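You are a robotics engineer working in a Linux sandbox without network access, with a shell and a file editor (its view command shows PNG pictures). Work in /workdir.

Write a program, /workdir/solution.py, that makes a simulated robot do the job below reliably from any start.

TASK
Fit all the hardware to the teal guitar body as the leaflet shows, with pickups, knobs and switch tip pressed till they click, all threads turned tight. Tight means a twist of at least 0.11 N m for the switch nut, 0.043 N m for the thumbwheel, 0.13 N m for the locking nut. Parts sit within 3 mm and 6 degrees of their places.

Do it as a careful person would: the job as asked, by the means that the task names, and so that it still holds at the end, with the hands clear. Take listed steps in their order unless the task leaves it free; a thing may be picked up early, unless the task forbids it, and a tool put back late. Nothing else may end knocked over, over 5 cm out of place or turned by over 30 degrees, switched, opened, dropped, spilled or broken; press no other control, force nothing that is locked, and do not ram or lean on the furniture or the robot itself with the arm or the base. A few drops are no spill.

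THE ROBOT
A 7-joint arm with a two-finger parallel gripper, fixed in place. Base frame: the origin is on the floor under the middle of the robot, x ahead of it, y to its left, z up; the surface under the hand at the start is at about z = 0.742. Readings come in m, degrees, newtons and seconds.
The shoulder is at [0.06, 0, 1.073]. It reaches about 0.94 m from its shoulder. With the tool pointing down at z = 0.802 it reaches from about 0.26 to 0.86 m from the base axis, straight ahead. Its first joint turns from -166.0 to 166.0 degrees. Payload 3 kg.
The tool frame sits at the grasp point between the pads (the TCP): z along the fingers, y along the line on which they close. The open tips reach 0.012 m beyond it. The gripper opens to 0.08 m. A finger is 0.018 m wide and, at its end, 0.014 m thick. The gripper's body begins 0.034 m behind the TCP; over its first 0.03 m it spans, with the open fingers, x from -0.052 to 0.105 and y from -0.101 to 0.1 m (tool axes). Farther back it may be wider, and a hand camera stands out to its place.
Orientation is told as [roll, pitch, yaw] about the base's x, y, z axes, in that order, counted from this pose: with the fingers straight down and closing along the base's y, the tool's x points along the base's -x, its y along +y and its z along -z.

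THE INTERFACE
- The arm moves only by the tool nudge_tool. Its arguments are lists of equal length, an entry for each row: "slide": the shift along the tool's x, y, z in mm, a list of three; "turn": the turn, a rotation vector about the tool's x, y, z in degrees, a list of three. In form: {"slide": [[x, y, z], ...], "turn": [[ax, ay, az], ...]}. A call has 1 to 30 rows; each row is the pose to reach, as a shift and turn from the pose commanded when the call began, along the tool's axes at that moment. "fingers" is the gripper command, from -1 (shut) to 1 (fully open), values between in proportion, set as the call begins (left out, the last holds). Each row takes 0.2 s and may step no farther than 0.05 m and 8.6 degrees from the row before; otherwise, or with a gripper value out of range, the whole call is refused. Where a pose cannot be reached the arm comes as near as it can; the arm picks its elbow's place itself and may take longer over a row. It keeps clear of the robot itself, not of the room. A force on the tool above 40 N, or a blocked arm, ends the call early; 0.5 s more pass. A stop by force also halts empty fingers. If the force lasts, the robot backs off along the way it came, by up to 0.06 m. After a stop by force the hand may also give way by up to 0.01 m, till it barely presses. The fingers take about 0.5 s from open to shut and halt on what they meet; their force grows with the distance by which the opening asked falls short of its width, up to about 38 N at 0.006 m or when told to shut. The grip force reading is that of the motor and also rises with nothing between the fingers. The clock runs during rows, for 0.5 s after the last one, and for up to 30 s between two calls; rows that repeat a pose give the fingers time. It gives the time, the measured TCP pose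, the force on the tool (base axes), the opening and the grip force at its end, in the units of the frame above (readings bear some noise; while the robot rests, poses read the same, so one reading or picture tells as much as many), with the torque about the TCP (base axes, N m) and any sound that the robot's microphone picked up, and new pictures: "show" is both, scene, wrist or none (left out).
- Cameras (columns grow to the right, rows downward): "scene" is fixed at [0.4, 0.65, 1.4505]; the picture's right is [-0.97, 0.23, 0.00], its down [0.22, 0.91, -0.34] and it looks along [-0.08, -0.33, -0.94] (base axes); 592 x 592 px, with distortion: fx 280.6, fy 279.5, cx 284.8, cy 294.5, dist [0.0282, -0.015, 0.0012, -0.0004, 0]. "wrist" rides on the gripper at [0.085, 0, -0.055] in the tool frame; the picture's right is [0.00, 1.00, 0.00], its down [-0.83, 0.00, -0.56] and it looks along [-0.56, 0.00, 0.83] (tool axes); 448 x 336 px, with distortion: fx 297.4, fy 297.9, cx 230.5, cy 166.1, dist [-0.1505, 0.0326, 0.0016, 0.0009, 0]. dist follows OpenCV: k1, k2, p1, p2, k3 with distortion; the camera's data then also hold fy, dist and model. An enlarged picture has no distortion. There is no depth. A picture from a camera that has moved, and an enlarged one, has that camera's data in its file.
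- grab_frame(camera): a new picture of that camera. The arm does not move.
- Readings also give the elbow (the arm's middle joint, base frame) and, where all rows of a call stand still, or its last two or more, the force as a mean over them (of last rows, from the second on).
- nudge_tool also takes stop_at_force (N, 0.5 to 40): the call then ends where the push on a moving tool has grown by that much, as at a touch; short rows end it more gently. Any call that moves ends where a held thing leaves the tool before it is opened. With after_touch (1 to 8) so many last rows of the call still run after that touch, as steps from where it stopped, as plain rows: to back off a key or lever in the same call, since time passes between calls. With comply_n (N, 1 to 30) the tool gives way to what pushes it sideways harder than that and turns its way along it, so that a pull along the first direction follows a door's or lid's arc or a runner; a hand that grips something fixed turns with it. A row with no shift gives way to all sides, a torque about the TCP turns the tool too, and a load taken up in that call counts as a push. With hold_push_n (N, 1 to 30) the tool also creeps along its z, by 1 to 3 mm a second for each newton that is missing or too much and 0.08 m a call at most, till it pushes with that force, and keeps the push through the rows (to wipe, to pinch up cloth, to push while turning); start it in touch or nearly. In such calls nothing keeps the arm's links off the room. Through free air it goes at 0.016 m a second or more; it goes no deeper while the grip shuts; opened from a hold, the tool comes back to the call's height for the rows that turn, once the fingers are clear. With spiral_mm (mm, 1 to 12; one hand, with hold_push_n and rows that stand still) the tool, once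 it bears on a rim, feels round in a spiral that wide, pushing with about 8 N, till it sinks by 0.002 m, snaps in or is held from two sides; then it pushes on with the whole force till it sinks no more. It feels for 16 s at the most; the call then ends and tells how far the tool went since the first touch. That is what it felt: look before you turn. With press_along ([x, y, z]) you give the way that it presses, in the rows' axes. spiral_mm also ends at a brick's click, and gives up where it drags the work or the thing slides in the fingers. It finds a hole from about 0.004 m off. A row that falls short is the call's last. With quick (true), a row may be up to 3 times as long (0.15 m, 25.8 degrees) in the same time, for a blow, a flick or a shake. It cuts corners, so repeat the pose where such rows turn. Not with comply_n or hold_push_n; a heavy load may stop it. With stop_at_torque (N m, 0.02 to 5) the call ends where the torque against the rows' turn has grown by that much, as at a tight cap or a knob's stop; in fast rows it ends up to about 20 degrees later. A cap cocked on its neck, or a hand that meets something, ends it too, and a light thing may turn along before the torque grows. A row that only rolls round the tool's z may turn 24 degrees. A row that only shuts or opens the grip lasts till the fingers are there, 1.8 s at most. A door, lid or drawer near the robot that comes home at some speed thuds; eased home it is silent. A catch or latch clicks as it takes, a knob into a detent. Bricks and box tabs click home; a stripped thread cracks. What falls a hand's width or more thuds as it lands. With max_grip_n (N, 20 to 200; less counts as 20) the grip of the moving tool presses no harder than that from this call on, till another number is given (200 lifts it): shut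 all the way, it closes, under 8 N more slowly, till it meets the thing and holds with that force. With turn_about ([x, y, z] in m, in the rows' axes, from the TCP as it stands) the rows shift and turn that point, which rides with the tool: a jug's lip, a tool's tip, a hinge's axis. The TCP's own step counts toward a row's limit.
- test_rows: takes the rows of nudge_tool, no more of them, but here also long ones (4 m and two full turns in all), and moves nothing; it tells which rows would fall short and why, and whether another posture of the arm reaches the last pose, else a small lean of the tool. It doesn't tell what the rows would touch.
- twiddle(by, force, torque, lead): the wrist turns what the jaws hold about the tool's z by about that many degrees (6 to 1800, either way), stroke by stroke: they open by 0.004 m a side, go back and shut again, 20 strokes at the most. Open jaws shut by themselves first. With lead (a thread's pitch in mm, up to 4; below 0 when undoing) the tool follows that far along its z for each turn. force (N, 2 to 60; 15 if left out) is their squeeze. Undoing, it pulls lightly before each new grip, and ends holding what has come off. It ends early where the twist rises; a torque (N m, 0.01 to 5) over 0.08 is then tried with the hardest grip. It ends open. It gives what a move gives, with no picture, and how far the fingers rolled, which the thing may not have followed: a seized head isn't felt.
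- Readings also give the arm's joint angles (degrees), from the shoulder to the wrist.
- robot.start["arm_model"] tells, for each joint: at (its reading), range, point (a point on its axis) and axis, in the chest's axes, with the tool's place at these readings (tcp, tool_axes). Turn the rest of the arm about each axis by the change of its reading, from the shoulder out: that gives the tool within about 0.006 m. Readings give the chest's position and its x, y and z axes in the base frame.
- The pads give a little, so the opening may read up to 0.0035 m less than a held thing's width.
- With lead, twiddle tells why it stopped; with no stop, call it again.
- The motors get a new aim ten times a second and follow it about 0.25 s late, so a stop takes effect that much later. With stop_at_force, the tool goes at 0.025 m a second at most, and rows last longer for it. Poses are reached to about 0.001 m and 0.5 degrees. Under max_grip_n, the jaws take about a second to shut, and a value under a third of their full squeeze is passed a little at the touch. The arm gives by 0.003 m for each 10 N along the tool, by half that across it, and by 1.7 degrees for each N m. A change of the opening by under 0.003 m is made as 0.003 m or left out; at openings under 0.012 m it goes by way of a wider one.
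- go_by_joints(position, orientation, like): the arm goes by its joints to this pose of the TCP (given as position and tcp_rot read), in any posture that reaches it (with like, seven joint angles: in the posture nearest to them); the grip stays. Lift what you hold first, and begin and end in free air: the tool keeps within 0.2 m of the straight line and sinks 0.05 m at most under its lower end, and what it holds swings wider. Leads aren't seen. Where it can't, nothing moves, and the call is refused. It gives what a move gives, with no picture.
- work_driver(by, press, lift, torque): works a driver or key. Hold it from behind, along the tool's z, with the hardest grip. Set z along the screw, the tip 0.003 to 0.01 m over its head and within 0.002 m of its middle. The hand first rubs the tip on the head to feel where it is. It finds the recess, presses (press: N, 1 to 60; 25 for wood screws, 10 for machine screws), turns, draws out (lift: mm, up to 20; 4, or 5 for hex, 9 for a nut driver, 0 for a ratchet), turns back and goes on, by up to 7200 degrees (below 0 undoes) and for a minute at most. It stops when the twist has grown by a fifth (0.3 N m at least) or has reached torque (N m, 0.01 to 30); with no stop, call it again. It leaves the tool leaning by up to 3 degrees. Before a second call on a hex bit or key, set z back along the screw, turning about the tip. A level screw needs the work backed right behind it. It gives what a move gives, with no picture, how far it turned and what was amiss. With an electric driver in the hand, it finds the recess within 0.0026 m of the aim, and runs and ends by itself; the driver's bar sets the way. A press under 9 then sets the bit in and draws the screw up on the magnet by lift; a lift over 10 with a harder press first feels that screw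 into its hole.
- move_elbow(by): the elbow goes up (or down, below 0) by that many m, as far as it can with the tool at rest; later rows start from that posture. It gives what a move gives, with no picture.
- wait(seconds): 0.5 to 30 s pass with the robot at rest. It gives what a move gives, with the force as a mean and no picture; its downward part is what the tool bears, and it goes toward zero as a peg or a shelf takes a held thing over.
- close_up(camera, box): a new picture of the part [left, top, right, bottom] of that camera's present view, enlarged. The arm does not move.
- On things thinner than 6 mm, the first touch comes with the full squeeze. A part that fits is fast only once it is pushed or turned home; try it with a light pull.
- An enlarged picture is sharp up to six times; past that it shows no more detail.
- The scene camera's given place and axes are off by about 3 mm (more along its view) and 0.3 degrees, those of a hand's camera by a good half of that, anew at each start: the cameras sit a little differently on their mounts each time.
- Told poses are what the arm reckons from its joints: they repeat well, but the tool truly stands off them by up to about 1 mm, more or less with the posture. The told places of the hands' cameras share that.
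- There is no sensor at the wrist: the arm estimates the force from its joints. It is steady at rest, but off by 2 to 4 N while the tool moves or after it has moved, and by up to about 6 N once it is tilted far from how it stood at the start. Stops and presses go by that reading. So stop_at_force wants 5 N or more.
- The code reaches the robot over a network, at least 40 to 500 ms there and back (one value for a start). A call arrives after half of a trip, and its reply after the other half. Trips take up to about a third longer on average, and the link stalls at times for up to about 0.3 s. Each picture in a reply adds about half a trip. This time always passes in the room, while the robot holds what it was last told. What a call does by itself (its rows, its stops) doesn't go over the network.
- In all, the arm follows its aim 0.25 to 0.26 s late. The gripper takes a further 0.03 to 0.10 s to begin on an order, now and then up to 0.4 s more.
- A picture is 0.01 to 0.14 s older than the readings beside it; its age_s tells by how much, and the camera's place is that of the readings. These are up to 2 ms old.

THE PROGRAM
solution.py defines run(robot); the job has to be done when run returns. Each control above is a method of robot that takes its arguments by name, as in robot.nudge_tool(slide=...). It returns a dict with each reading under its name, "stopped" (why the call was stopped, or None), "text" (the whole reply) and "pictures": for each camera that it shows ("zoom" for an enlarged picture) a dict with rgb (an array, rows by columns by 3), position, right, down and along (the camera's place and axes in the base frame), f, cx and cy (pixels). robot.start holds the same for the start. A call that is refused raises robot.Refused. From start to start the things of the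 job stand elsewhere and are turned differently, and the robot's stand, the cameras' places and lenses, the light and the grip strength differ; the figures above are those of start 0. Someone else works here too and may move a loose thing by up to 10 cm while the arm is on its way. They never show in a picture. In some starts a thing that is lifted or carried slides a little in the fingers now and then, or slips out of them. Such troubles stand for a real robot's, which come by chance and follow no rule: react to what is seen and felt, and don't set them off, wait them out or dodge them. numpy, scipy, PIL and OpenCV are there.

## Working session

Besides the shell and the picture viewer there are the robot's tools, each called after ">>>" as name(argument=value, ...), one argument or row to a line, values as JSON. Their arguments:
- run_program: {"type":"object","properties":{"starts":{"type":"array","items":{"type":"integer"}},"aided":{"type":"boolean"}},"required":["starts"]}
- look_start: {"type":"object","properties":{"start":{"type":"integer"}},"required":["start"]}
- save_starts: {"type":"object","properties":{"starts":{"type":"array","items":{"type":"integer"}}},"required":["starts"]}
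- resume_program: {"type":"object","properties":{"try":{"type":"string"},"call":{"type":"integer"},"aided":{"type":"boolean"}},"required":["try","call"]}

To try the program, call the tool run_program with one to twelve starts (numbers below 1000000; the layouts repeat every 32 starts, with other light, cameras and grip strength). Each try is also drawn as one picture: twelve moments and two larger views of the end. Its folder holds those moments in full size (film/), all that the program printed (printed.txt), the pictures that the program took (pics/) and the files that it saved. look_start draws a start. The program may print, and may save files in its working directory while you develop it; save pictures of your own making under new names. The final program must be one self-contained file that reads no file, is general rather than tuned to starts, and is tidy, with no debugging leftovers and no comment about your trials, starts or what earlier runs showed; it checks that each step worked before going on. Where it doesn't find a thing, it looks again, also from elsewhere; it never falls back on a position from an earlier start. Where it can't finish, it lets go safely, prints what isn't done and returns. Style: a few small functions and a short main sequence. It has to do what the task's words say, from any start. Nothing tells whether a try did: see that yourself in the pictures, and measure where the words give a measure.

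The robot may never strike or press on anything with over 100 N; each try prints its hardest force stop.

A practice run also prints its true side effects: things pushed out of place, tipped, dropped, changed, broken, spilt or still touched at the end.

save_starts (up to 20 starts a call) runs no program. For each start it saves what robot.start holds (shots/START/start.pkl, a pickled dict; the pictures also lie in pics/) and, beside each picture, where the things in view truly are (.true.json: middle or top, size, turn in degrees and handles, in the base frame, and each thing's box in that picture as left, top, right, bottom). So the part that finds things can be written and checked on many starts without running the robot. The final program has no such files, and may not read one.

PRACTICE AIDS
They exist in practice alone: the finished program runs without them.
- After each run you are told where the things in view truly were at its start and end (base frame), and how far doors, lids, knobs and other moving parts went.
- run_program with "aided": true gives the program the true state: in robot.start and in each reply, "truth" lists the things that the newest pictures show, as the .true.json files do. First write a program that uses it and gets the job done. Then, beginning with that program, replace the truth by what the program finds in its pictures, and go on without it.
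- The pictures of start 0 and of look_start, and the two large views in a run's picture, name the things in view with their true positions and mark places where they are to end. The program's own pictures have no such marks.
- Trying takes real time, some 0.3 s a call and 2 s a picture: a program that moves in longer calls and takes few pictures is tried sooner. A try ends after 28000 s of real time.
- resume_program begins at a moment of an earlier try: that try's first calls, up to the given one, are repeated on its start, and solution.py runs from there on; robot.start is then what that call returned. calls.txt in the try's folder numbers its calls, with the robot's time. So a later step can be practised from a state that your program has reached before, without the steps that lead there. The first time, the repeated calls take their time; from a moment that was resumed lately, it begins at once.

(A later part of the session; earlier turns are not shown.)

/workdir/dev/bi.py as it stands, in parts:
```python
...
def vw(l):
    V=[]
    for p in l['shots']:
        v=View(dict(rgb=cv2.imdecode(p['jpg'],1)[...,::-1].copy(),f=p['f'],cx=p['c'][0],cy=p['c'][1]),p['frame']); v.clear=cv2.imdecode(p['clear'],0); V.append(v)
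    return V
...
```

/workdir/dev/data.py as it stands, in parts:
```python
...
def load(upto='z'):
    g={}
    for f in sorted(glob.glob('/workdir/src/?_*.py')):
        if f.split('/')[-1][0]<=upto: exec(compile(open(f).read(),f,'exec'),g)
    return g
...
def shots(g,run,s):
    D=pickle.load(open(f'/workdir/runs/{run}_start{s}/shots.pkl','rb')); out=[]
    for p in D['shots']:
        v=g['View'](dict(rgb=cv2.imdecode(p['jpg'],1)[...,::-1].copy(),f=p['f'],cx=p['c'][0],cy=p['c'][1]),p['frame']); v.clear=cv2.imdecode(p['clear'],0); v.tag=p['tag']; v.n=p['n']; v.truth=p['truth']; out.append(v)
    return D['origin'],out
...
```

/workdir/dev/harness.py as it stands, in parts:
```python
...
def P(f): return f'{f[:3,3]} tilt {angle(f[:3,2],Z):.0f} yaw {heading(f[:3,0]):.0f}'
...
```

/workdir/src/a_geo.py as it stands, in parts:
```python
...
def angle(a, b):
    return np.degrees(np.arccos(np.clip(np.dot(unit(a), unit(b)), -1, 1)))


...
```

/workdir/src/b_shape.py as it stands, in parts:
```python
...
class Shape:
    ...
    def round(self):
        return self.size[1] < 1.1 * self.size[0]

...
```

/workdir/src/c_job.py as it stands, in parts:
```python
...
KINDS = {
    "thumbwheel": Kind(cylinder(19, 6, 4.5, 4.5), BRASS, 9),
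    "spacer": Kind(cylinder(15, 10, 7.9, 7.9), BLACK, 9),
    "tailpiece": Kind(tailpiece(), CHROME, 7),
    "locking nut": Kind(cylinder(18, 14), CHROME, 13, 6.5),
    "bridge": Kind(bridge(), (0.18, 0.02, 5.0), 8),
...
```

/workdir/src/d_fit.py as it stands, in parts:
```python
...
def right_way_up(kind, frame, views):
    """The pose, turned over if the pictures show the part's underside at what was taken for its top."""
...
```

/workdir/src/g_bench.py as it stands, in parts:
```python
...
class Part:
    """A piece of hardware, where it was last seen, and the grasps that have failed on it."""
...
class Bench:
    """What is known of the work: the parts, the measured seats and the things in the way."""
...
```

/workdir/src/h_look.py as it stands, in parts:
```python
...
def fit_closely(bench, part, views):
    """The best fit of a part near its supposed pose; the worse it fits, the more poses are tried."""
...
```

```bash
cd /workdir; awk '/==== bridge \(/{f=1} /==== bridge pickup/{f=0} f' runs/032_start281/log.txt | cut -c1-210 | head -70; grep -B6 -A6 REFUSED runs/032_start281/log.txt | cut -c1-210
```

```text
   815  388  assemble ==== bridge (66, 37, 0)
   821  392   measure_seat -> (66, 37, 0) off [ 1.6 -1.7  0.7] yaw 0.0 [0.53]
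   826  396   measure_seat -> (66, -37, 0) off [ 1.2 -1.6  0.5] yaw -0.0 [0.54]
   838  401   inspect -> bridge True score 0.42 [0.64, 0.6, 0.58, 0.54, 0.58, 0.0] [305.4 215.8 -37.4] tilt 1 yaw 158 [no truth]
   838  401   plan_grasp -> cost 205 lean 25 yaw 95 open 27 [-22.  -12.5  17.2] axis [ 8.5 24.1  0. ] depths [ 3.3  3.3 11.9] reach -25
   838  401   drag [305.4 215.8 -37.4] tilt 1 yaw 158
   838  401    plan_drag -> cost 72 pull [ -0. -70.   0.]
   838  401    touch_down [303.4 168.4 -17.7] lean 8 yaw 170 depths [0. 0. 0.] reach -15
   863  405     stop touch at [304.  169.3 -17.2]
   865  406    touch_down -> True
   872  409   drag -> [305.2 145.3 -37.4] tilt 1 yaw 158
   877  413   inspect -> bridge False score 0.35 [0.07, 0.56, 0.55, 0.56, 0.59, 0.52] [305.2 145.3 -37.4] tilt 1 yaw 158 [no truth]
   877  413   survey [305. 145.] ('bridge',)
   896  433   survey -> cpu 122 clutter 19992 volume knob 0.61 [297  21 -27] 2; bridge 0.50 [306 185 -37] 2; bridge pickup 0.24 [162 138 -31] 90; neck pickup 0.23 [230 107 -29] 98; washer 0.21 [374  10 -26] 62;
   918  438   inspect -> bridge False score 0.42 [0.67, 0.63, 0.66, 0.6, 0.66, 0.6] [305.8 185.5 -36.7] tilt 2 yaw 156 [no truth]
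   918  438   survey [306. 185.] ('bridge',)
   936  459   survey -> cpu 134 clutter 20891 bridge 0.47 [306 185 -37] 4; bridge pickup 0.24 [162 138 -31] 90; neck pickup 0.21 [230 107 -28] 94; spacer 0.20 [199 144 -41] 100; washer 0.20 [374  40 -25] 61; ne
   961  465   inspect -> bridge False score 0.43 [0.68, 0.64, 0.67, 0.62, 0.67, 0.62] [305.8 185.3 -37. ] tilt 4 yaw 156 [no truth]
   961  465   survey [306. 185.] ('bridge',)
   970  468    unwind [69.8, 14.4, -48.8, 128.5, 16.1, 42.6, -11.3] [16.8, 9.5, 4.6, 128.4, -1.2, 42.1, 1.0]
   986  489   survey -> cpu 146 clutter 20858 bridge 0.48 [306 186 -37] 4; bridge pickup 0.29 [190 109 -29] 88; washer 0.25 [373  40 -26] 62; switch nut 0.25 [200 319 -39] 63; washer 0.23 [374  87 -26] 62; spac
  1010  495   inspect -> bridge False score 0.15 [0.13, 0.21, 0.24, 0.18, 0.25, 0.16] [424.2 320.4 -39.4] tilt 2 yaw 90 [no truth]
  1031  504   inspect -> bridge False score 0.15 [0.17, 0.22, 0.28, 0.22, 0.34, 0.24] [-317.1  149.3  -40.9] tilt 99 yaw -90 [no truth]
  1031  504   survey [320 -55] ('bridge',)
  1044  507    unwind [12.6, 9.6, 8.9, 128.3, -2.7, 42.4, 1.8] [12.6, 9.7, 8.8, 128.3, -2.7, 42.2, 1.8]
  1061  529   survey -> cpu 167 clutter 20936 tone knob 0.69 [297 -48 -27] 1; tone knob 0.69 [ 294 -128  -27] 0; volume knob 0.60 [297  12 -27] 1; volume knob 0.39 [ 340 -175  -36] 1; thumbwheel 0.30 [ 339 -172
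  1061  529   survey [320 165] ('bridge',)
  1090  549   survey -> cpu 176 clutter 20618 volume knob 0.60 [297  12 -27] 1; bridge 0.51 [306 186 -37] 2; bridge pickup 0.29 [190 109 -29] 88; switch nut 0.25 [200 319 -39] 63; bridge 0.22 [427 320 -38] 119;
  1090  549   survey [-320  165] ('bridge',)
  1115  559    unwind [4.8, 9.9, 16.5, 128.5, -3.8, 42.2, 2.6] [15.6, 9.6, 5.7, 128.4, -1.0, 42.1, 0.6]
  1128  575   survey -> cpu 184 clutter 20741 bridge pickup 0.72 [-332  264  -30] 1; neck pickup 0.50 [-391  143  -30] 1; switch tip 0.49 [-294   59  -29] 88; washer 0.28 [-324   14  -10] 90; neck pickup 0.20 [
  1128  575   survey [-320  -55] ('bridge',)
  1151  595   survey -> cpu 198 clutter 20795 small ring 0.80 [-291  -79  -26] 0; large ring 0.79 [-291  -11  -26] 0; washer 0.78 [-337 -130  -26] 0; switch nut 0.59 [-285 -130  -25] 1; switch tip 0.50 [-294   
  1151  595   survey [  0 -55] ('bridge',)
  1181  615   survey -> cpu 215 clutter 24268 bridge pickup 0.44 [ 17  -1 -11] 1; tone knob 0.30 [-73 -27 -11] 94; tone knob 0.28 [-80  19  -9] 102; washer 0.21 [ 14 -44  17] 88; bridge pickup 0.16 [-158  -16  
  1181  615   survey [ 0 60] ('bridge',)
  1212  635   survey -> cpu 234 clutter 26387 bridge pickup 0.44 [ 17  -1 -11] 1; tone knob 0.27 [-80 -19 -11] 102; tone knob 0.24 [-73  26  -9] 97; washer 0.21 [ 14 -44  17] 88; neck pickup 0.21 [-138   16   1
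  1212  635   survey [-540  -55] ('bridge',)
  1246  655   survey -> cpu 238 clutter 29585 
  1246  655   survey [540 -55] ('bridge',)
  1270  675   survey -> cpu 247 clutter 30357 
  1270  675   survey [540 165] ('bridge',)
  1295  696   survey -> cpu 256 clutter 30357 washer 0.27 [386 101 -26] 87; washer 0.27 [385  56 -26] 86; small ring 0.26 [383  49 -21] 86; small ring 0.23 [384 138 -19] 86; bridge 0.22 [427 320 -38] 119; washe
  1319  703   inspect -> bridge False score 0.22 [0.15, 0.22, 0.23, 0.24, 0.25, 0.19] [389.8 264.7 -23.3] tilt 111 yaw 178 [no truth]
  1328  705   unwind [5.3, 10.1, 16.2, 128.3, -4.5, 42.0, 3.0] [11.9, 9.7, 9.5, 128.5, -2.6, 42.0, 1.6]
  1341  712   inspect -> bridge False score 0.13 [0.13, 0.06, 0.16, 0.09, 0.3, 0.12] [387.2  86.8 -38.3] tilt 86 yaw -4 [no truth]
  1341  712   assemble TROUBLE no bridge was found
  1667  914   inspect -> washer True score 0.50 [0.63, 0.41, 0.5, 0.25, 0.12, 0.19] [-128.7  -88.5    1.7] tilt 0 yaw 5 [no truth]
  1667  914   finish -> True
  1667  914  assemble -> cpu 273 real 2071
  1667  914  assemble ==== switch nut (-128.8, -88, 0)
  1676  918   inspect -> switch nut True score 0.50 [0.65, 0.55, 0.52, 0.11, 0.07, 0.09] [-285.3 -130.9  -25.5] tilt 0 yaw -64 [no truth]
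  1676  918   plan_grasp -> cost 32 lean 8 yaw 127 open 26 [-3.   0.  10.2] axis [-0. -8.  0.] depths [0. 0. 0.] reach -16
  1683  921   REFUSED go_by_joints it found no way there; nothing moved
  1687  923  unwind [-49.5, 31.9, 73.6, 125.8, -40.2, 52.2, 27.5] [15.3, 9.6, 6.1, 128.3, -1.4, 42.3, 0.9]
```

```bash
cd /workdir; awk '/==== bridge \(/{f=1} /==== bridge pickup/{f=0} f' runs/032_start257/log.txt | sed 's/\[no truth\]//' | cut -c1-200 | head -100
```

```text
  1013  425  assemble ==== bridge (66, 37, 0)
  1020  429   measure_seat -> (66, 37, 0) off [-0.5 -2.7  1.3] yaw 0.0 [0.51]
  1026  433   measure_seat -> (66, -37, 0) off [-1.1 -2.7  1. ] yaw 0.0 [0.5]
  1040  440   unwind [107.2, 22.2, -64.4, 127.0, 28.2, 46.7, -19.5] [42.0, 9.6, 2.0, 128.4, -0.6, 42.1, 0.4]
  1044  442   inspect -> bridge True score 0.48 [0.55, 0.25, 0.37, 0.19, 0.56, 0.28] [ 380.5 -107.6  -36.9] tilt 90 yaw 159 
  1044  442   plan_grasp -> cost 39 lean 9 yaw 79 open 21 [ 0.  -0.4  9.2] axis [-81.   0.   0.] depths [0.  0.  0.9] reach -32
  1053  445   stop touch at [ 382.3 -108.2  -25.8]
  1060  451   pick -> True shut 12.5 w 12.5 part at [ 379.6 -107.4   -4.4] tilt 99 yaw -10
  1060  451   set_down 
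  1065  454    measure_load -> [-0.1 -0.2 10.2] axis [-87.6   0.1   0. ] was [ 0.1  0.  11.2] w 12.5 [0.47, 0.36, 0.4, 0.3, 0.31] 
  1069  456    stop touch at [  72.  -100.4   17.4]
  1086  465   inspect -> bridge True score 0.37 [0.47, 0.39, 0.52, 0.39, 0.77, 0.0] [ 71.6 -99.8   6.2] tilt 84 yaw 92 
  1086  465   topple 
  1086  465    touch_down [  71.5 -110.1   24.9] lean 0 yaw 90 depths [0. 0. 0.] reach -3
  1097  467     unwind [-78.8, -17.9, 122.1, 127.8, 22.1, 44.7, -15.6] [40.2, 9.6, 3.8, 128.5, -1.0, 42.0, 0.8]
  1103  470     stop touch at [  71.4 -110.3   26.3]
  1104  471    touch_down -> True
  1122  482   inspect -> bridge True score 0.48 [0.2, 0.04, 0.03, 0.05, 0.79, 0.06] [  70.9 -114.4    6.8] tilt 90 yaw -113 
  1122  482   plan_grasp -> cost 6 lean 1 yaw 0 open 20 [0. 0. 8.] axis [90. -0.  0.] depths [0. 0. 0.] reach -2
  1139  488   pick -> True shut 12.3 w 12.3 part at [  71.  -115.7   41.6] tilt 91 yaw -109
  1139  488   set_down 
  1145  490    measure_load -> [-2.7  0.1  7.8] axis [89.6  0.2  0. ] was [0.2 0.  7.7] w 12.3 [0.47, 0.41, 0.39, 0.39, 0.38] 
  1149  492    stop touch at [ 74.7 -99.4  15.2]
  1166  501   inspect -> bridge True score 0.35 [0.47, 0.41, 0.4, 0.26, 0.0, 0.23] [ 74.3 -95.5   6.7] tilt 83 yaw 93 
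  1166  501   topple 
  1166  501    touch_down [  74.3 -105.6   25.4] lean 0 yaw 90 depths [0. 0. 0.] reach -7
  1174  503     unwind [-3.5, 14.3, 48.0, 128.1, -15.8, 43.2, 11.0] [40.5, 9.7, 3.5, 128.3, -1.1, 42.1, 0.8]
  1180  506     stop touch at [  74.3 -105.6   26.4]
  1182  507    touch_down -> True
  1199  515   inspect -> bridge True score 0.59 [0.12, 0.63, 0.62, 0.63, 0.0, 0.0] [  74.2 -103.6    5.9] tilt 150 yaw -89 
  1199  515   topple 
  1199  515    touch_down [ 74.1 -94.7  26.8] lean 0 yaw 91 depths [0. 0. 0.] reach -9
  1213  518     stop touch at [ 73.5 -93.3  25.4]
  1214  519    touch_down -> True
  1231  527   inspect -> bridge True score 0.53 [0.13, 0.61, 0.6, 0.61, 0.0, 0.04] [  74.  -104.9    5.9] tilt 150 yaw -89 
  1231  527   topple 
  1231  527    touch_down [ 73.9 -96.   26.8] lean 0 yaw 91 depths [0. 0. 0.] reach -9
  1242  529     unwind [82.4, 12.3, -38.7, 128.3, 11.1, 42.6, -7.8] [41.7, 9.6, 2.3, 128.5, -0.3, 41.9, 0.2]
  1248  532     stop touch at [ 73.7 -95.2  26. ]
  1250  533    touch_down -> True
  1267  542   inspect -> bridge True score 0.54 [0.13, 0.61, 0.6, 0.61, 0.0, 0.07] [  74.1 -104.9    5.9] tilt 150 yaw -89 
  1267  542   topple 
  1267  542    touch_down [ 74.  -96.   26.7] lean 0 yaw 91 depths [0. 0. 0.] reach -9
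  1280  545     stop touch at [ 74.1 -95.6  26.3]
  1281  546    touch_down -> True
  1300  555   unwind [88.3, 13.1, -44.4, 128.6, 13.3, 42.5, -9.2] [42.1, 9.5, 1.8, 128.6, -0.3, 41.8, 0.1]
  1305  557   inspect -> bridge True score 0.52 [0.14, 0.6, 0.6, 0.6, 0.0, 0.07] [  74.1 -105.1    5.9] tilt 150 yaw -89 
  1305  557   topple 
  1305  557    touch_down [ 74.  -96.2  26.8] lean 0 yaw 91 depths [0. 0. 0.] reach -9
  1318  560     stop touch at [ 74.  -95.7  26.2]
  1320  561    touch_down -> True
  1337  570   inspect -> bridge True score 0.55 [0.09, 0.62, 0.6, 0.62, 0.0, 0.0] [  74.1 -105.5    6. ] tilt 149 yaw -89 
  1337  570   topple 
  1337  570    touch_down [ 74.  -96.6  26.9] lean 0 yaw 90 depths [0. 0. 0.] reach -9
  1351  573     stop touch at [ 74.4 -96.   26.2]
  1352  574    touch_down -> True
  1370  583   inspect -> bridge True score 0.55 [0.1, 0.61, 0.59, 0.61, 0.0, 0.0] [  74.  -105.4    6.1] tilt 149 yaw -89 
  1370  583   topple 
  1370  583    touch_down [ 73.9 -96.6  27. ] lean 0 yaw 90 depths [0. 0. 0.] reach -9
  1382  586     stop touch at [ 73.5 -96.9  26.9]
  1384  587    touch_down -> True
  1402  595   unwind [89.7, 13.5, -45.9, 128.3, 14.0, 42.8, -9.7] [41.8, 9.5, 2.1, 128.5, -0.4, 42.0, 0.1]
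  1408  597   inspect -> bridge True score 0.54 [0.13, 0.62, 0.59, 0.62, 0.0, 0.0] [  74.  -105.5    6. ] tilt 149 yaw -90 
  1408  597   topple 
  1408  597    touch_down [ 73.9 -96.7  26.9] lean 0 yaw 90 depths [0. 0. 0.] reach -9
  1421  600     stop touch at [ 73.7 -96.5  26.3]
  1423  601    touch_down -> True
  1440  609   inspect -> bridge True score 0.55 [0.09, 0.62, 0.59, 0.62, 0.0, 0.0] [  74.  -105.9    6.1] tilt 149 yaw -89 
  1440  609   topple 
  1440  609    touch_down [ 73.9 -97.   27. ] lean 0 yaw 91 depths [0. 0. 0.] reach -9
  1453  612     stop touch at [ 73.6 -96.2  26.4]
  1454  613    touch_down -> True
  1471  621   inspect -> bridge True score 0.54 [0.13, 0.61, 0.59, 0.61, 0.0, 0.0] [  74.1 -106.1    6.1] tilt 149 yaw -89 
  1471  621   topple 
  1471  621    touch_down [ 73.9 -97.2  27. ] lean 0 yaw 91 depths [0. 0. 0.] reach -9
  1484  624     stop touch at [ 74.2 -97.7  26.8]
  1486  625    touch_down -> True
  1505  634   unwind [88.3, 13.7, -44.8, 127.9, 14.3, 43.3, -10.0] [41.7, 9.5, 2.2, 128.5, -0.7, 42.0, 0.6]
  1511  636   inspect -> bridge True score 0.55 [0.09, 0.62, 0.6, 0.62, 0.0, 0.0] [  74.  -106.1    6. ] tilt 149 yaw -89 
  1511  636   topple 
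  1511  636    touch_down [ 73.9 -97.3  26.9] lean 0 yaw 91 depths [0. 0. 0.] reach -9
  1524  639     stop touch at [ 73.7 -96.8  26.1]
  1525  640    touch_down -> True
  1529  642   assemble TROUBLE the bridge could not be picked up
```

```bash
cd /workdir/dev; sed -n '/^def route/,/^def viewpoints/p' ../src/g_bench.py | tail -32; sed -n '/^def bridge/,/^def pickup/p;/^def tailpiece/,/^def bridge/p;/^def telltale/,/^def /p' ../src/b_shape.py; awk '/==== bridge \(/{f=1} /==== bridge pickup/{f=0} f' ../runs/023_start97/log.txt | sed 's/\[no truth\]//' | cut -c1-170 | head -30; ls ../runs/032_start257/o0* | grep -E "_bridge.jpg" | head -20 | tr '\n' ' '
```

```text
        else:
            return False


def unwind(bench):
    """Take the hand to the perch and bring the arm's joints back to the middle of their ranges."""
    arm = bench.arm
    way, tight = route(bench, arm.perch(), arm.width)
    if not arm.move(*way, **(dict(stop_at_force=12) if tight else {})) and arm.tool[1, 3] < 130:
        arm.rise(max(110 - arm.tool[2, 3], 0), stop_at_force=12)
    if arm.tool[2, 3] > 70 and arm.tool[1, 3] < 130:
        arm.unwind()


def outlooks(bench, target, distance, slant):
    """For each side from which the camera can look at a target: its bearing, the tool's pose and the awkwardness."""
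    relief, hand, gaze = bench.relief(), np.r_[PALM, finger_points(80, 80)], turn(-Y * 28) @ Z
    ways = [(roll, slant, distance) for roll in (0, 40, -40, 80, -80)]
    ways += [(roll, slant + 15, distance) for roll in (0, 60, -60)] + [(roll, slant, distance) for roll in (110, -110)]
    ways += [(roll, lean, away + further) for further in (70, 140) for roll, lean, away in ways if away < 300]
    for side in range(0, 360, 15):
        for roll, lean, away in ways:
            back, rotation = turn(Z * side) @ turn(Y * lean) @ Z, upright(side + 180 + roll)
            rotation = turn(swing(rotation @ gaze, -back)) @ rotation
            tool = pose(target + back * away - rotation @ LENS[:3, 3], rotation)
            sight = target + np.outer(np.linspace(35, away, 30), back) - Z * 8
            if bench.arm.overreach(tool) < 0 and not relief.depths(np.r_[apply(tool, hand) - Z * 15, sight])[2]:
                yield side, tool, abs(roll) / 5 + lean - slant + abs(wrapped(side + 90)) / 15 + (away - distance) / 3
                break


def viewpoints(bench, target, distance, slant, count):
def telltale(shape, bore):
    """What tells a part's top from its bottom: the mouth of its blind bore, or what stands on its main block."""
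    sign, (_, _, _, low, high) = Shape(0.3), shape.blocks[0]
    if bore:
        return sign.mark(bore / 2, Z * low, below=True)
    above = (shape.points[:, 2] > high + 0.2) & ~shape.smooth
    sign.blocks = shape.blocks
    return sign.add(pose(), *shape.edges[above].transpose(1, 0, 2))


def slab(width, length, radius, low, high):
def bridge():
    shape = slab(13, 88, 5, -6.5, 2.5)
    for end in (-1, 1):
        shape.mark(2.4, (0, 37 * end, 2.5)).mark(2.4, (0, 37 * end, -6.5), below=True)
    for y in (np.arange(6) - 2.5) * 10.4:
        shape.line((0, y - 4.4, 6.5), (0, y + 4.4, 6.5), unit((1, 0, 1)), unit((-1, 0, 1)))
        for side in (-1, 1):
            slope = unit((side, 0, 1))
            shape.line((3.9 * side, y - 4.4, 2.5), (3.9 * side, y + 4.4, 2.5), Z, slope)
            for end in (-1, 1):
                shape.line((3.9 * side, y + 4.4 * end, 2.5), (0, y + 4.4 * end, 6.5), Y * end, slope)
    shape.blocks.append((pose(), np.array([0, 29.2]), 1.2, 2.5, 6.5))
    return shape


def tailpiece():
def tailpiece():
    shape = slab(18, 102, 7.8, -7.5, 0.5)
    shape = slab(18, 102, 7.8, -7.5, 0.5)
    arch = [np.array((8.5 * np.cos(a), 0, 0.5 + 7 * np.sin(a))) for a in np.linspace(0, np.pi, 13)]
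    arch = [np.array((8.5 * np.cos(a), 0, 0.5 + 7 * np.sin(a))) for a in np.linspace(0, np.pi, 13)]
    faces = [unit(np.cross(Y, b - a)) for a, b in zip(arch, arch[1:])]
    faces = [unit(np.cross(Y, b - a)) for a, b in zip(arch, arch[1:])]
    for end in (-1, 1):
    for end in (-1, 1):
        shape.mark(4.1, (0, 41 * end, 0.5)).mark(4.1, (0, 41 * end, -7.5), below=True)
        shape.mark(4.1, (0, 41 * end, 0.5)).mark(4.1, (0, 41 * end, -7.5), below=True)
        shape.line(arch[0] + Y * 28.6 * end, arch[-1] + Y * 28.6 * end, Y * end, Y * end)
        shape.line(arch[0] + Y * 28.6 * end, arch[-1] + Y * 28.6 * end, Y * end, Y * end)
        for a, b, face in zip(arch, arch[1:], faces):
        for a, b, face in zip(arch, arch[1:], faces):
            shape.line(a + Y * 28.6 * end, b + Y * 28.6 * end, Y * end, face)
            shape.line(a + Y * 28.6 * end, b + Y * 28.6 * end, Y * end, face)
    for spot, before, after in zip(arch[1:], faces, faces[1:]):
    for spot, before, after in zip(arch[1:], faces, faces[1:]):
        shape.line(spot - Y * 28.6, spot + Y * 28.6, before, after, True)
        shape.line(spot - Y * 28.6, spot + Y * 28.6, before, after, True)
    shape.blocks.append((inverse(pose((0, 0, 0.5), turn(X * 90))), np.array([1.5, 0]), 6.6, -28.6, 28.6))
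    shape.blocks.append((inverse(pose((0, 0, 0.5), turn(X * 90))), np.array([1.5, 0]), 6.6, -28.6, 28.6))
    return shape
    return shape




def peg(*profiles):
def peg(*profiles):
    return functools.reduce(Shape.block, profiles, Shape(0.5))
    return functools.reduce(Shape.block, profiles, Shape(0.5))




def cavity(width, length):
def cavity(width, length):
    return Shape(1.0).mark(3, (0, 0, 0), core=(width / 2 - 3, length / 2 - 3))
    return Shape(1.0).mark(3, (0, 0, 0), core=(width / 2 - 3, length / 2 - 3))




def leaflet():
def leaflet():
    """The lower edge and the sides of a sheet that leans back."""
    """The lower edge and the sides of a sheet that leans back."""
    shape, corners = Shape(4.0), [(-210, 114, 283), (-210, 0, 0), (210, 0, 0), (210, 114, 283)]
    shape, corners = Shape(4.0), [(-210, 114, 283), (-210, 0, 0), (210, 0, 0), (210, 114, 283)]
    for start, end in zip(corners, corners[1:]):
    for start, end in zip(corners, corners[1:]):
        shape.line(start, end, -Y, -Y)
        shape.line(start, end, -Y, -Y)
    return shape
    return shape




def pads(opening):
def pads(opening):
    """The edges of the finger pads that the hand camera sees."""
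    """The edges of the finger pads that the hand camera sees."""
    shape = Shape(0.5)
    shape = Shape(0.5)
    lines = [((8.83, 1, 9.8), (8.83, 13, 9.8)), ((8.83, 1, -5.4), (8.83, 7, -5.4)),
    lines = [((8.83, 1, 9.8), (8.83, 13, 9.8)), ((8.83, 1, -5.4), (8.83, 7, -5.4)),
             ((-8.6, 1, -5.5), (-8.6, 7, -5.5)), ((9.05, 9.35, -4.5), (9.05, 9.35, 8)),
             ((-8.6, 1, -5.5), (-8.6, 7, -5.5)), ((9.05, 9.35, -4.5), (9.05, 9.35, 8)),
             ((8.95, 14.28, -4.5), (8.95, 14.28, 8)), ((-8.55, 0, -5), (-8.55, 0, -1))]
             ((8.95, 14.28, -4.5), (8.95, 14.28, 8)), ((-8.55, 0, -5), (-8.55, 0, -1))]
    for side in (-1, 1):
    for side in (-1, 1):
        for ends in (np.array(lines) + Y * opening / 2) * (1, side, 1):
        for ends in (np.array(lines) + Y * opening / 2) * (1, side, 1):
            shape.line(*ends, X, -Z)
            shape.line(*ends, X, -Z)
    return shape
    return shape
   874  387  assemble ==== bridge (66, 37, 0)
   890  395   unwind [86.8, 13.1, -42.9, 128.2, 13.1, 42.6, -8.9] [42.2, 9.5, 1.9, 128.7, -0.4, 41.7, 0.5]
   894  398   inspect -> bridge True score 0.49 [0.35, 0.09, 0.24, 0.09, 0.57, 0.31] [ 382.1 -106.1  -38. ] tilt 90 yaw -110 
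   894  398   plan_grasp -> cost 58 lean 0 yaw 78 open 20 [26.4 -0.   8. ] axis [-90.   0.   0.] depths [0.  0.  5.3] reach -18
   906  403   pick -> True shut 12.2 w 12.2 part at [ 381.9 -106.8   -3.5] tilt 90 yaw -82
   906  403   set_down 
   910  405    measure_load -> [26.9 -0.1  7.8] axis [-92.   -0.1  -0. ] was [26.9  0.   8.8] w 12.2 [0.59, 0.53, 0.58, 0.36, 0.35] 
   914  407    stop touch at [ 64.9 -73.6  14.8]
   930  415   inspect -> bridge True score 0.47 [0.61, 0.08, 0.05, 0.07, 0.76, 0.14] [ 71.9 -99.5   6.3] tilt 90 yaw 2 
   930  415   topple 
   930  415    touch_down [  61.3 -102.3   24.8] lean 0 yaw 15 depths [0. 0. 0.] reach -7
   944  419     stop touch at [  61.1 -102.3   25.7]
   944  419    touch_down -> True
   955  425   inspect -> bridge True score 0.53 [0.69, 0.05, 0.11, 0.12, 0.54, 0.0] [  65.9 -101.3    6.2] tilt 0 yaw 14 
   955  425   plan_grasp -> cost 5 lean 0 yaw 104 open 20 [-0.  0.  8.] axis [0. 0. 0.] depths [0. 0. 0.] reach -4
   965  430   pick -> True shut 12.2 w 12.2 part at [  65.4 -101.4   41.6] tilt 1 yaw 14
   966  432   measure_load -> [-0.3 -0.   7.3] axis [-0.1 -0.1  0. ] was [-0.2  0.   7.6] w 12.2 [0.47, 0.3, 0.23, 0.22, 0.2] 
   971  435   stop touch at [68.   0.1 31.9]
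   972  436   stop touch at [68.  -0.  31.8]
   976  437   spiral stopped in row 1: it sank and bears again, or is held from two sides; the commanded pose is now the measured one 0]] | stopped in row 1: it sank and 
   978  439   lower -> True w 12.2 part at [67.9 -0.9 14.2] tilt 0 yaw -0 place [67.7  0.3  0.3]
   987  445   inspect -> bridge True score 0.61 [0.69, 0.69, 0.65, 0.64, 0.51, 0.0] [67.1 -1.4 14.3] tilt 1 yaw -0 
   987  445   finish -> True
   987  445  assemble -> cpu 67 real 1431
../runs/032_start257/o055_in_bridge.jpg ../runs/032_start257/o056_in_bridge.jpg ../runs/032_start257/o057_in_bridge.jpg ../runs/032_start257/o058_hand_bridge.jpg ../runs/032_start257/o059_in_bridge.jpg ../runs/032_start257/o060_in_bridge.jpg ../runs/032_start257/o061_in_bridge.jpg ../runs/032_start257/o062_in_bridge.jpg ../runs/032_start257/o063_in_bridge.jpg ../runs/032_start257/o064_in_bridge.jpg ../runs/032_start257/o065_hand_bridge.jpg ../runs/032_start257/o066_in_bridge.jpg ../runs/032_start257/o067_in_bridge.jpg ../runs/032_start257/o068_in_bridge.jpg ../runs/032_start257/o069_in_bridge.jpg ../runs/032_start257/o070_in_bridge.jpg ../runs/032_start257/o071_in_bridge.jpg ../runs/032_start257/o072_in_bridge.jpg ../runs/032_start257/o073_in_bridge.jpg ../runs/032_start257/o074_in_bridge.jpg 
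```

```bash
cd /workdir/dev; cat > t44.py <<'EOF'
from bi import *
import bi
def one(key):
    D=pickle.load(open(f'/workdir/runs/{key}/shots.pkl','rb')); L=[]
    for l in D['looks']:
        sh=[p for p in D['shots'] if l['n']<=p['n']<=l.get('end',-1) and any(t[0]=='inspect' and t[1]==l['n'] for t in p['tag'])]
        L.append(dict(l,shots=sh))
    return L
if __name__=='__main__':
  for l in one('032_start281'):
    if l['name']=='bridge' and l['after']>.3:
        V=vw(l); sh=KINDS['bridge'].shape
        def sunk(P):
            r=Bench.sunk(types.SimpleNamespace(boards={}),P); print('   low',P[:,2].min().round(1),r); return r
        s,f=fit_closely(types.SimpleNamespace(cast=l['cast'],sunk=sunk),Part('bridge',l['guess'],.5),V)
        print(l['n'],round(s,2),f[:3,3].round(1),round(angle(f[:3,2],Z)),round(angle(right_way_up(KINDS['bridge'],f,V)[:3,2],Z)),'guess',l['guess'][:3,3].round(1),round(angle(l['guess'][:3,2],Z)))
EOF
python3 t44.py; grep -n "survey \[320" -A1 ../runs/032_start281/log.txt | head -4 | cut -c1-250
```

```text
   low -44.2 False
   low -44.2 False
   low -41.0 False
   low -44.2 False
   low -44.2 False
   low -44.2 False
   low -48.3 True
396 0.43 [305.4 215.8 -37.4] 1 1 guess [305.3 216.2 -36.6] 2
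   low -43.8 False
   low -43.8 False
   low -43.4 False
   low -43.8 False
   low -43.8 False
   low -43.8 False
   low -48.7 True
409 0.44 [305.3 185.2 -37. ] 1 1 guess [305.2 145.3 -37.4] 1
   low -43.9 False
   low -43.9 False
   low -44.0 False
433 0.51 [305.6 185.3 -37.1] 0 0 guess [305.8 185.5 -36.7] 2
   low -44.0 False
   low -44.0 False
   low -44.1 False
459 0.52 [305.7 185.1 -37.2] 0 0 guess [305.8 185.3 -37. ] 4
7:    17   11  survey [320 -55] ()
8-    33   31  survey -> cpu 23 clutter 7203 tone knob 0.69 [ 294 -120  -27] 0; spacer 0.69 [355 -91 -30] 1; tone knob 0.69 [298 -40 -27] 0; spacer 0.62 [372  99 -37] 2; volume knob 0.61 [297  21 -27] 2; thumbwheel 0.58 [242 -16 -25] 1; thumbwheel 0.
9:    33   31  survey [320 165] ()
10-    68   51  survey -> cpu 37 clutter 11396 volume knob 0.61 [297  21 -27] 2; spacer 0.60 [372  99 -38] 1; thumbwheel 0.58 [242  34 -26] 3; locking nut 0.56 [279 147 -28] 3; locking nut 0.56 [358 178 -36] 1; tailpiece 0.52 [290  82 -21] 1; bridge 
```

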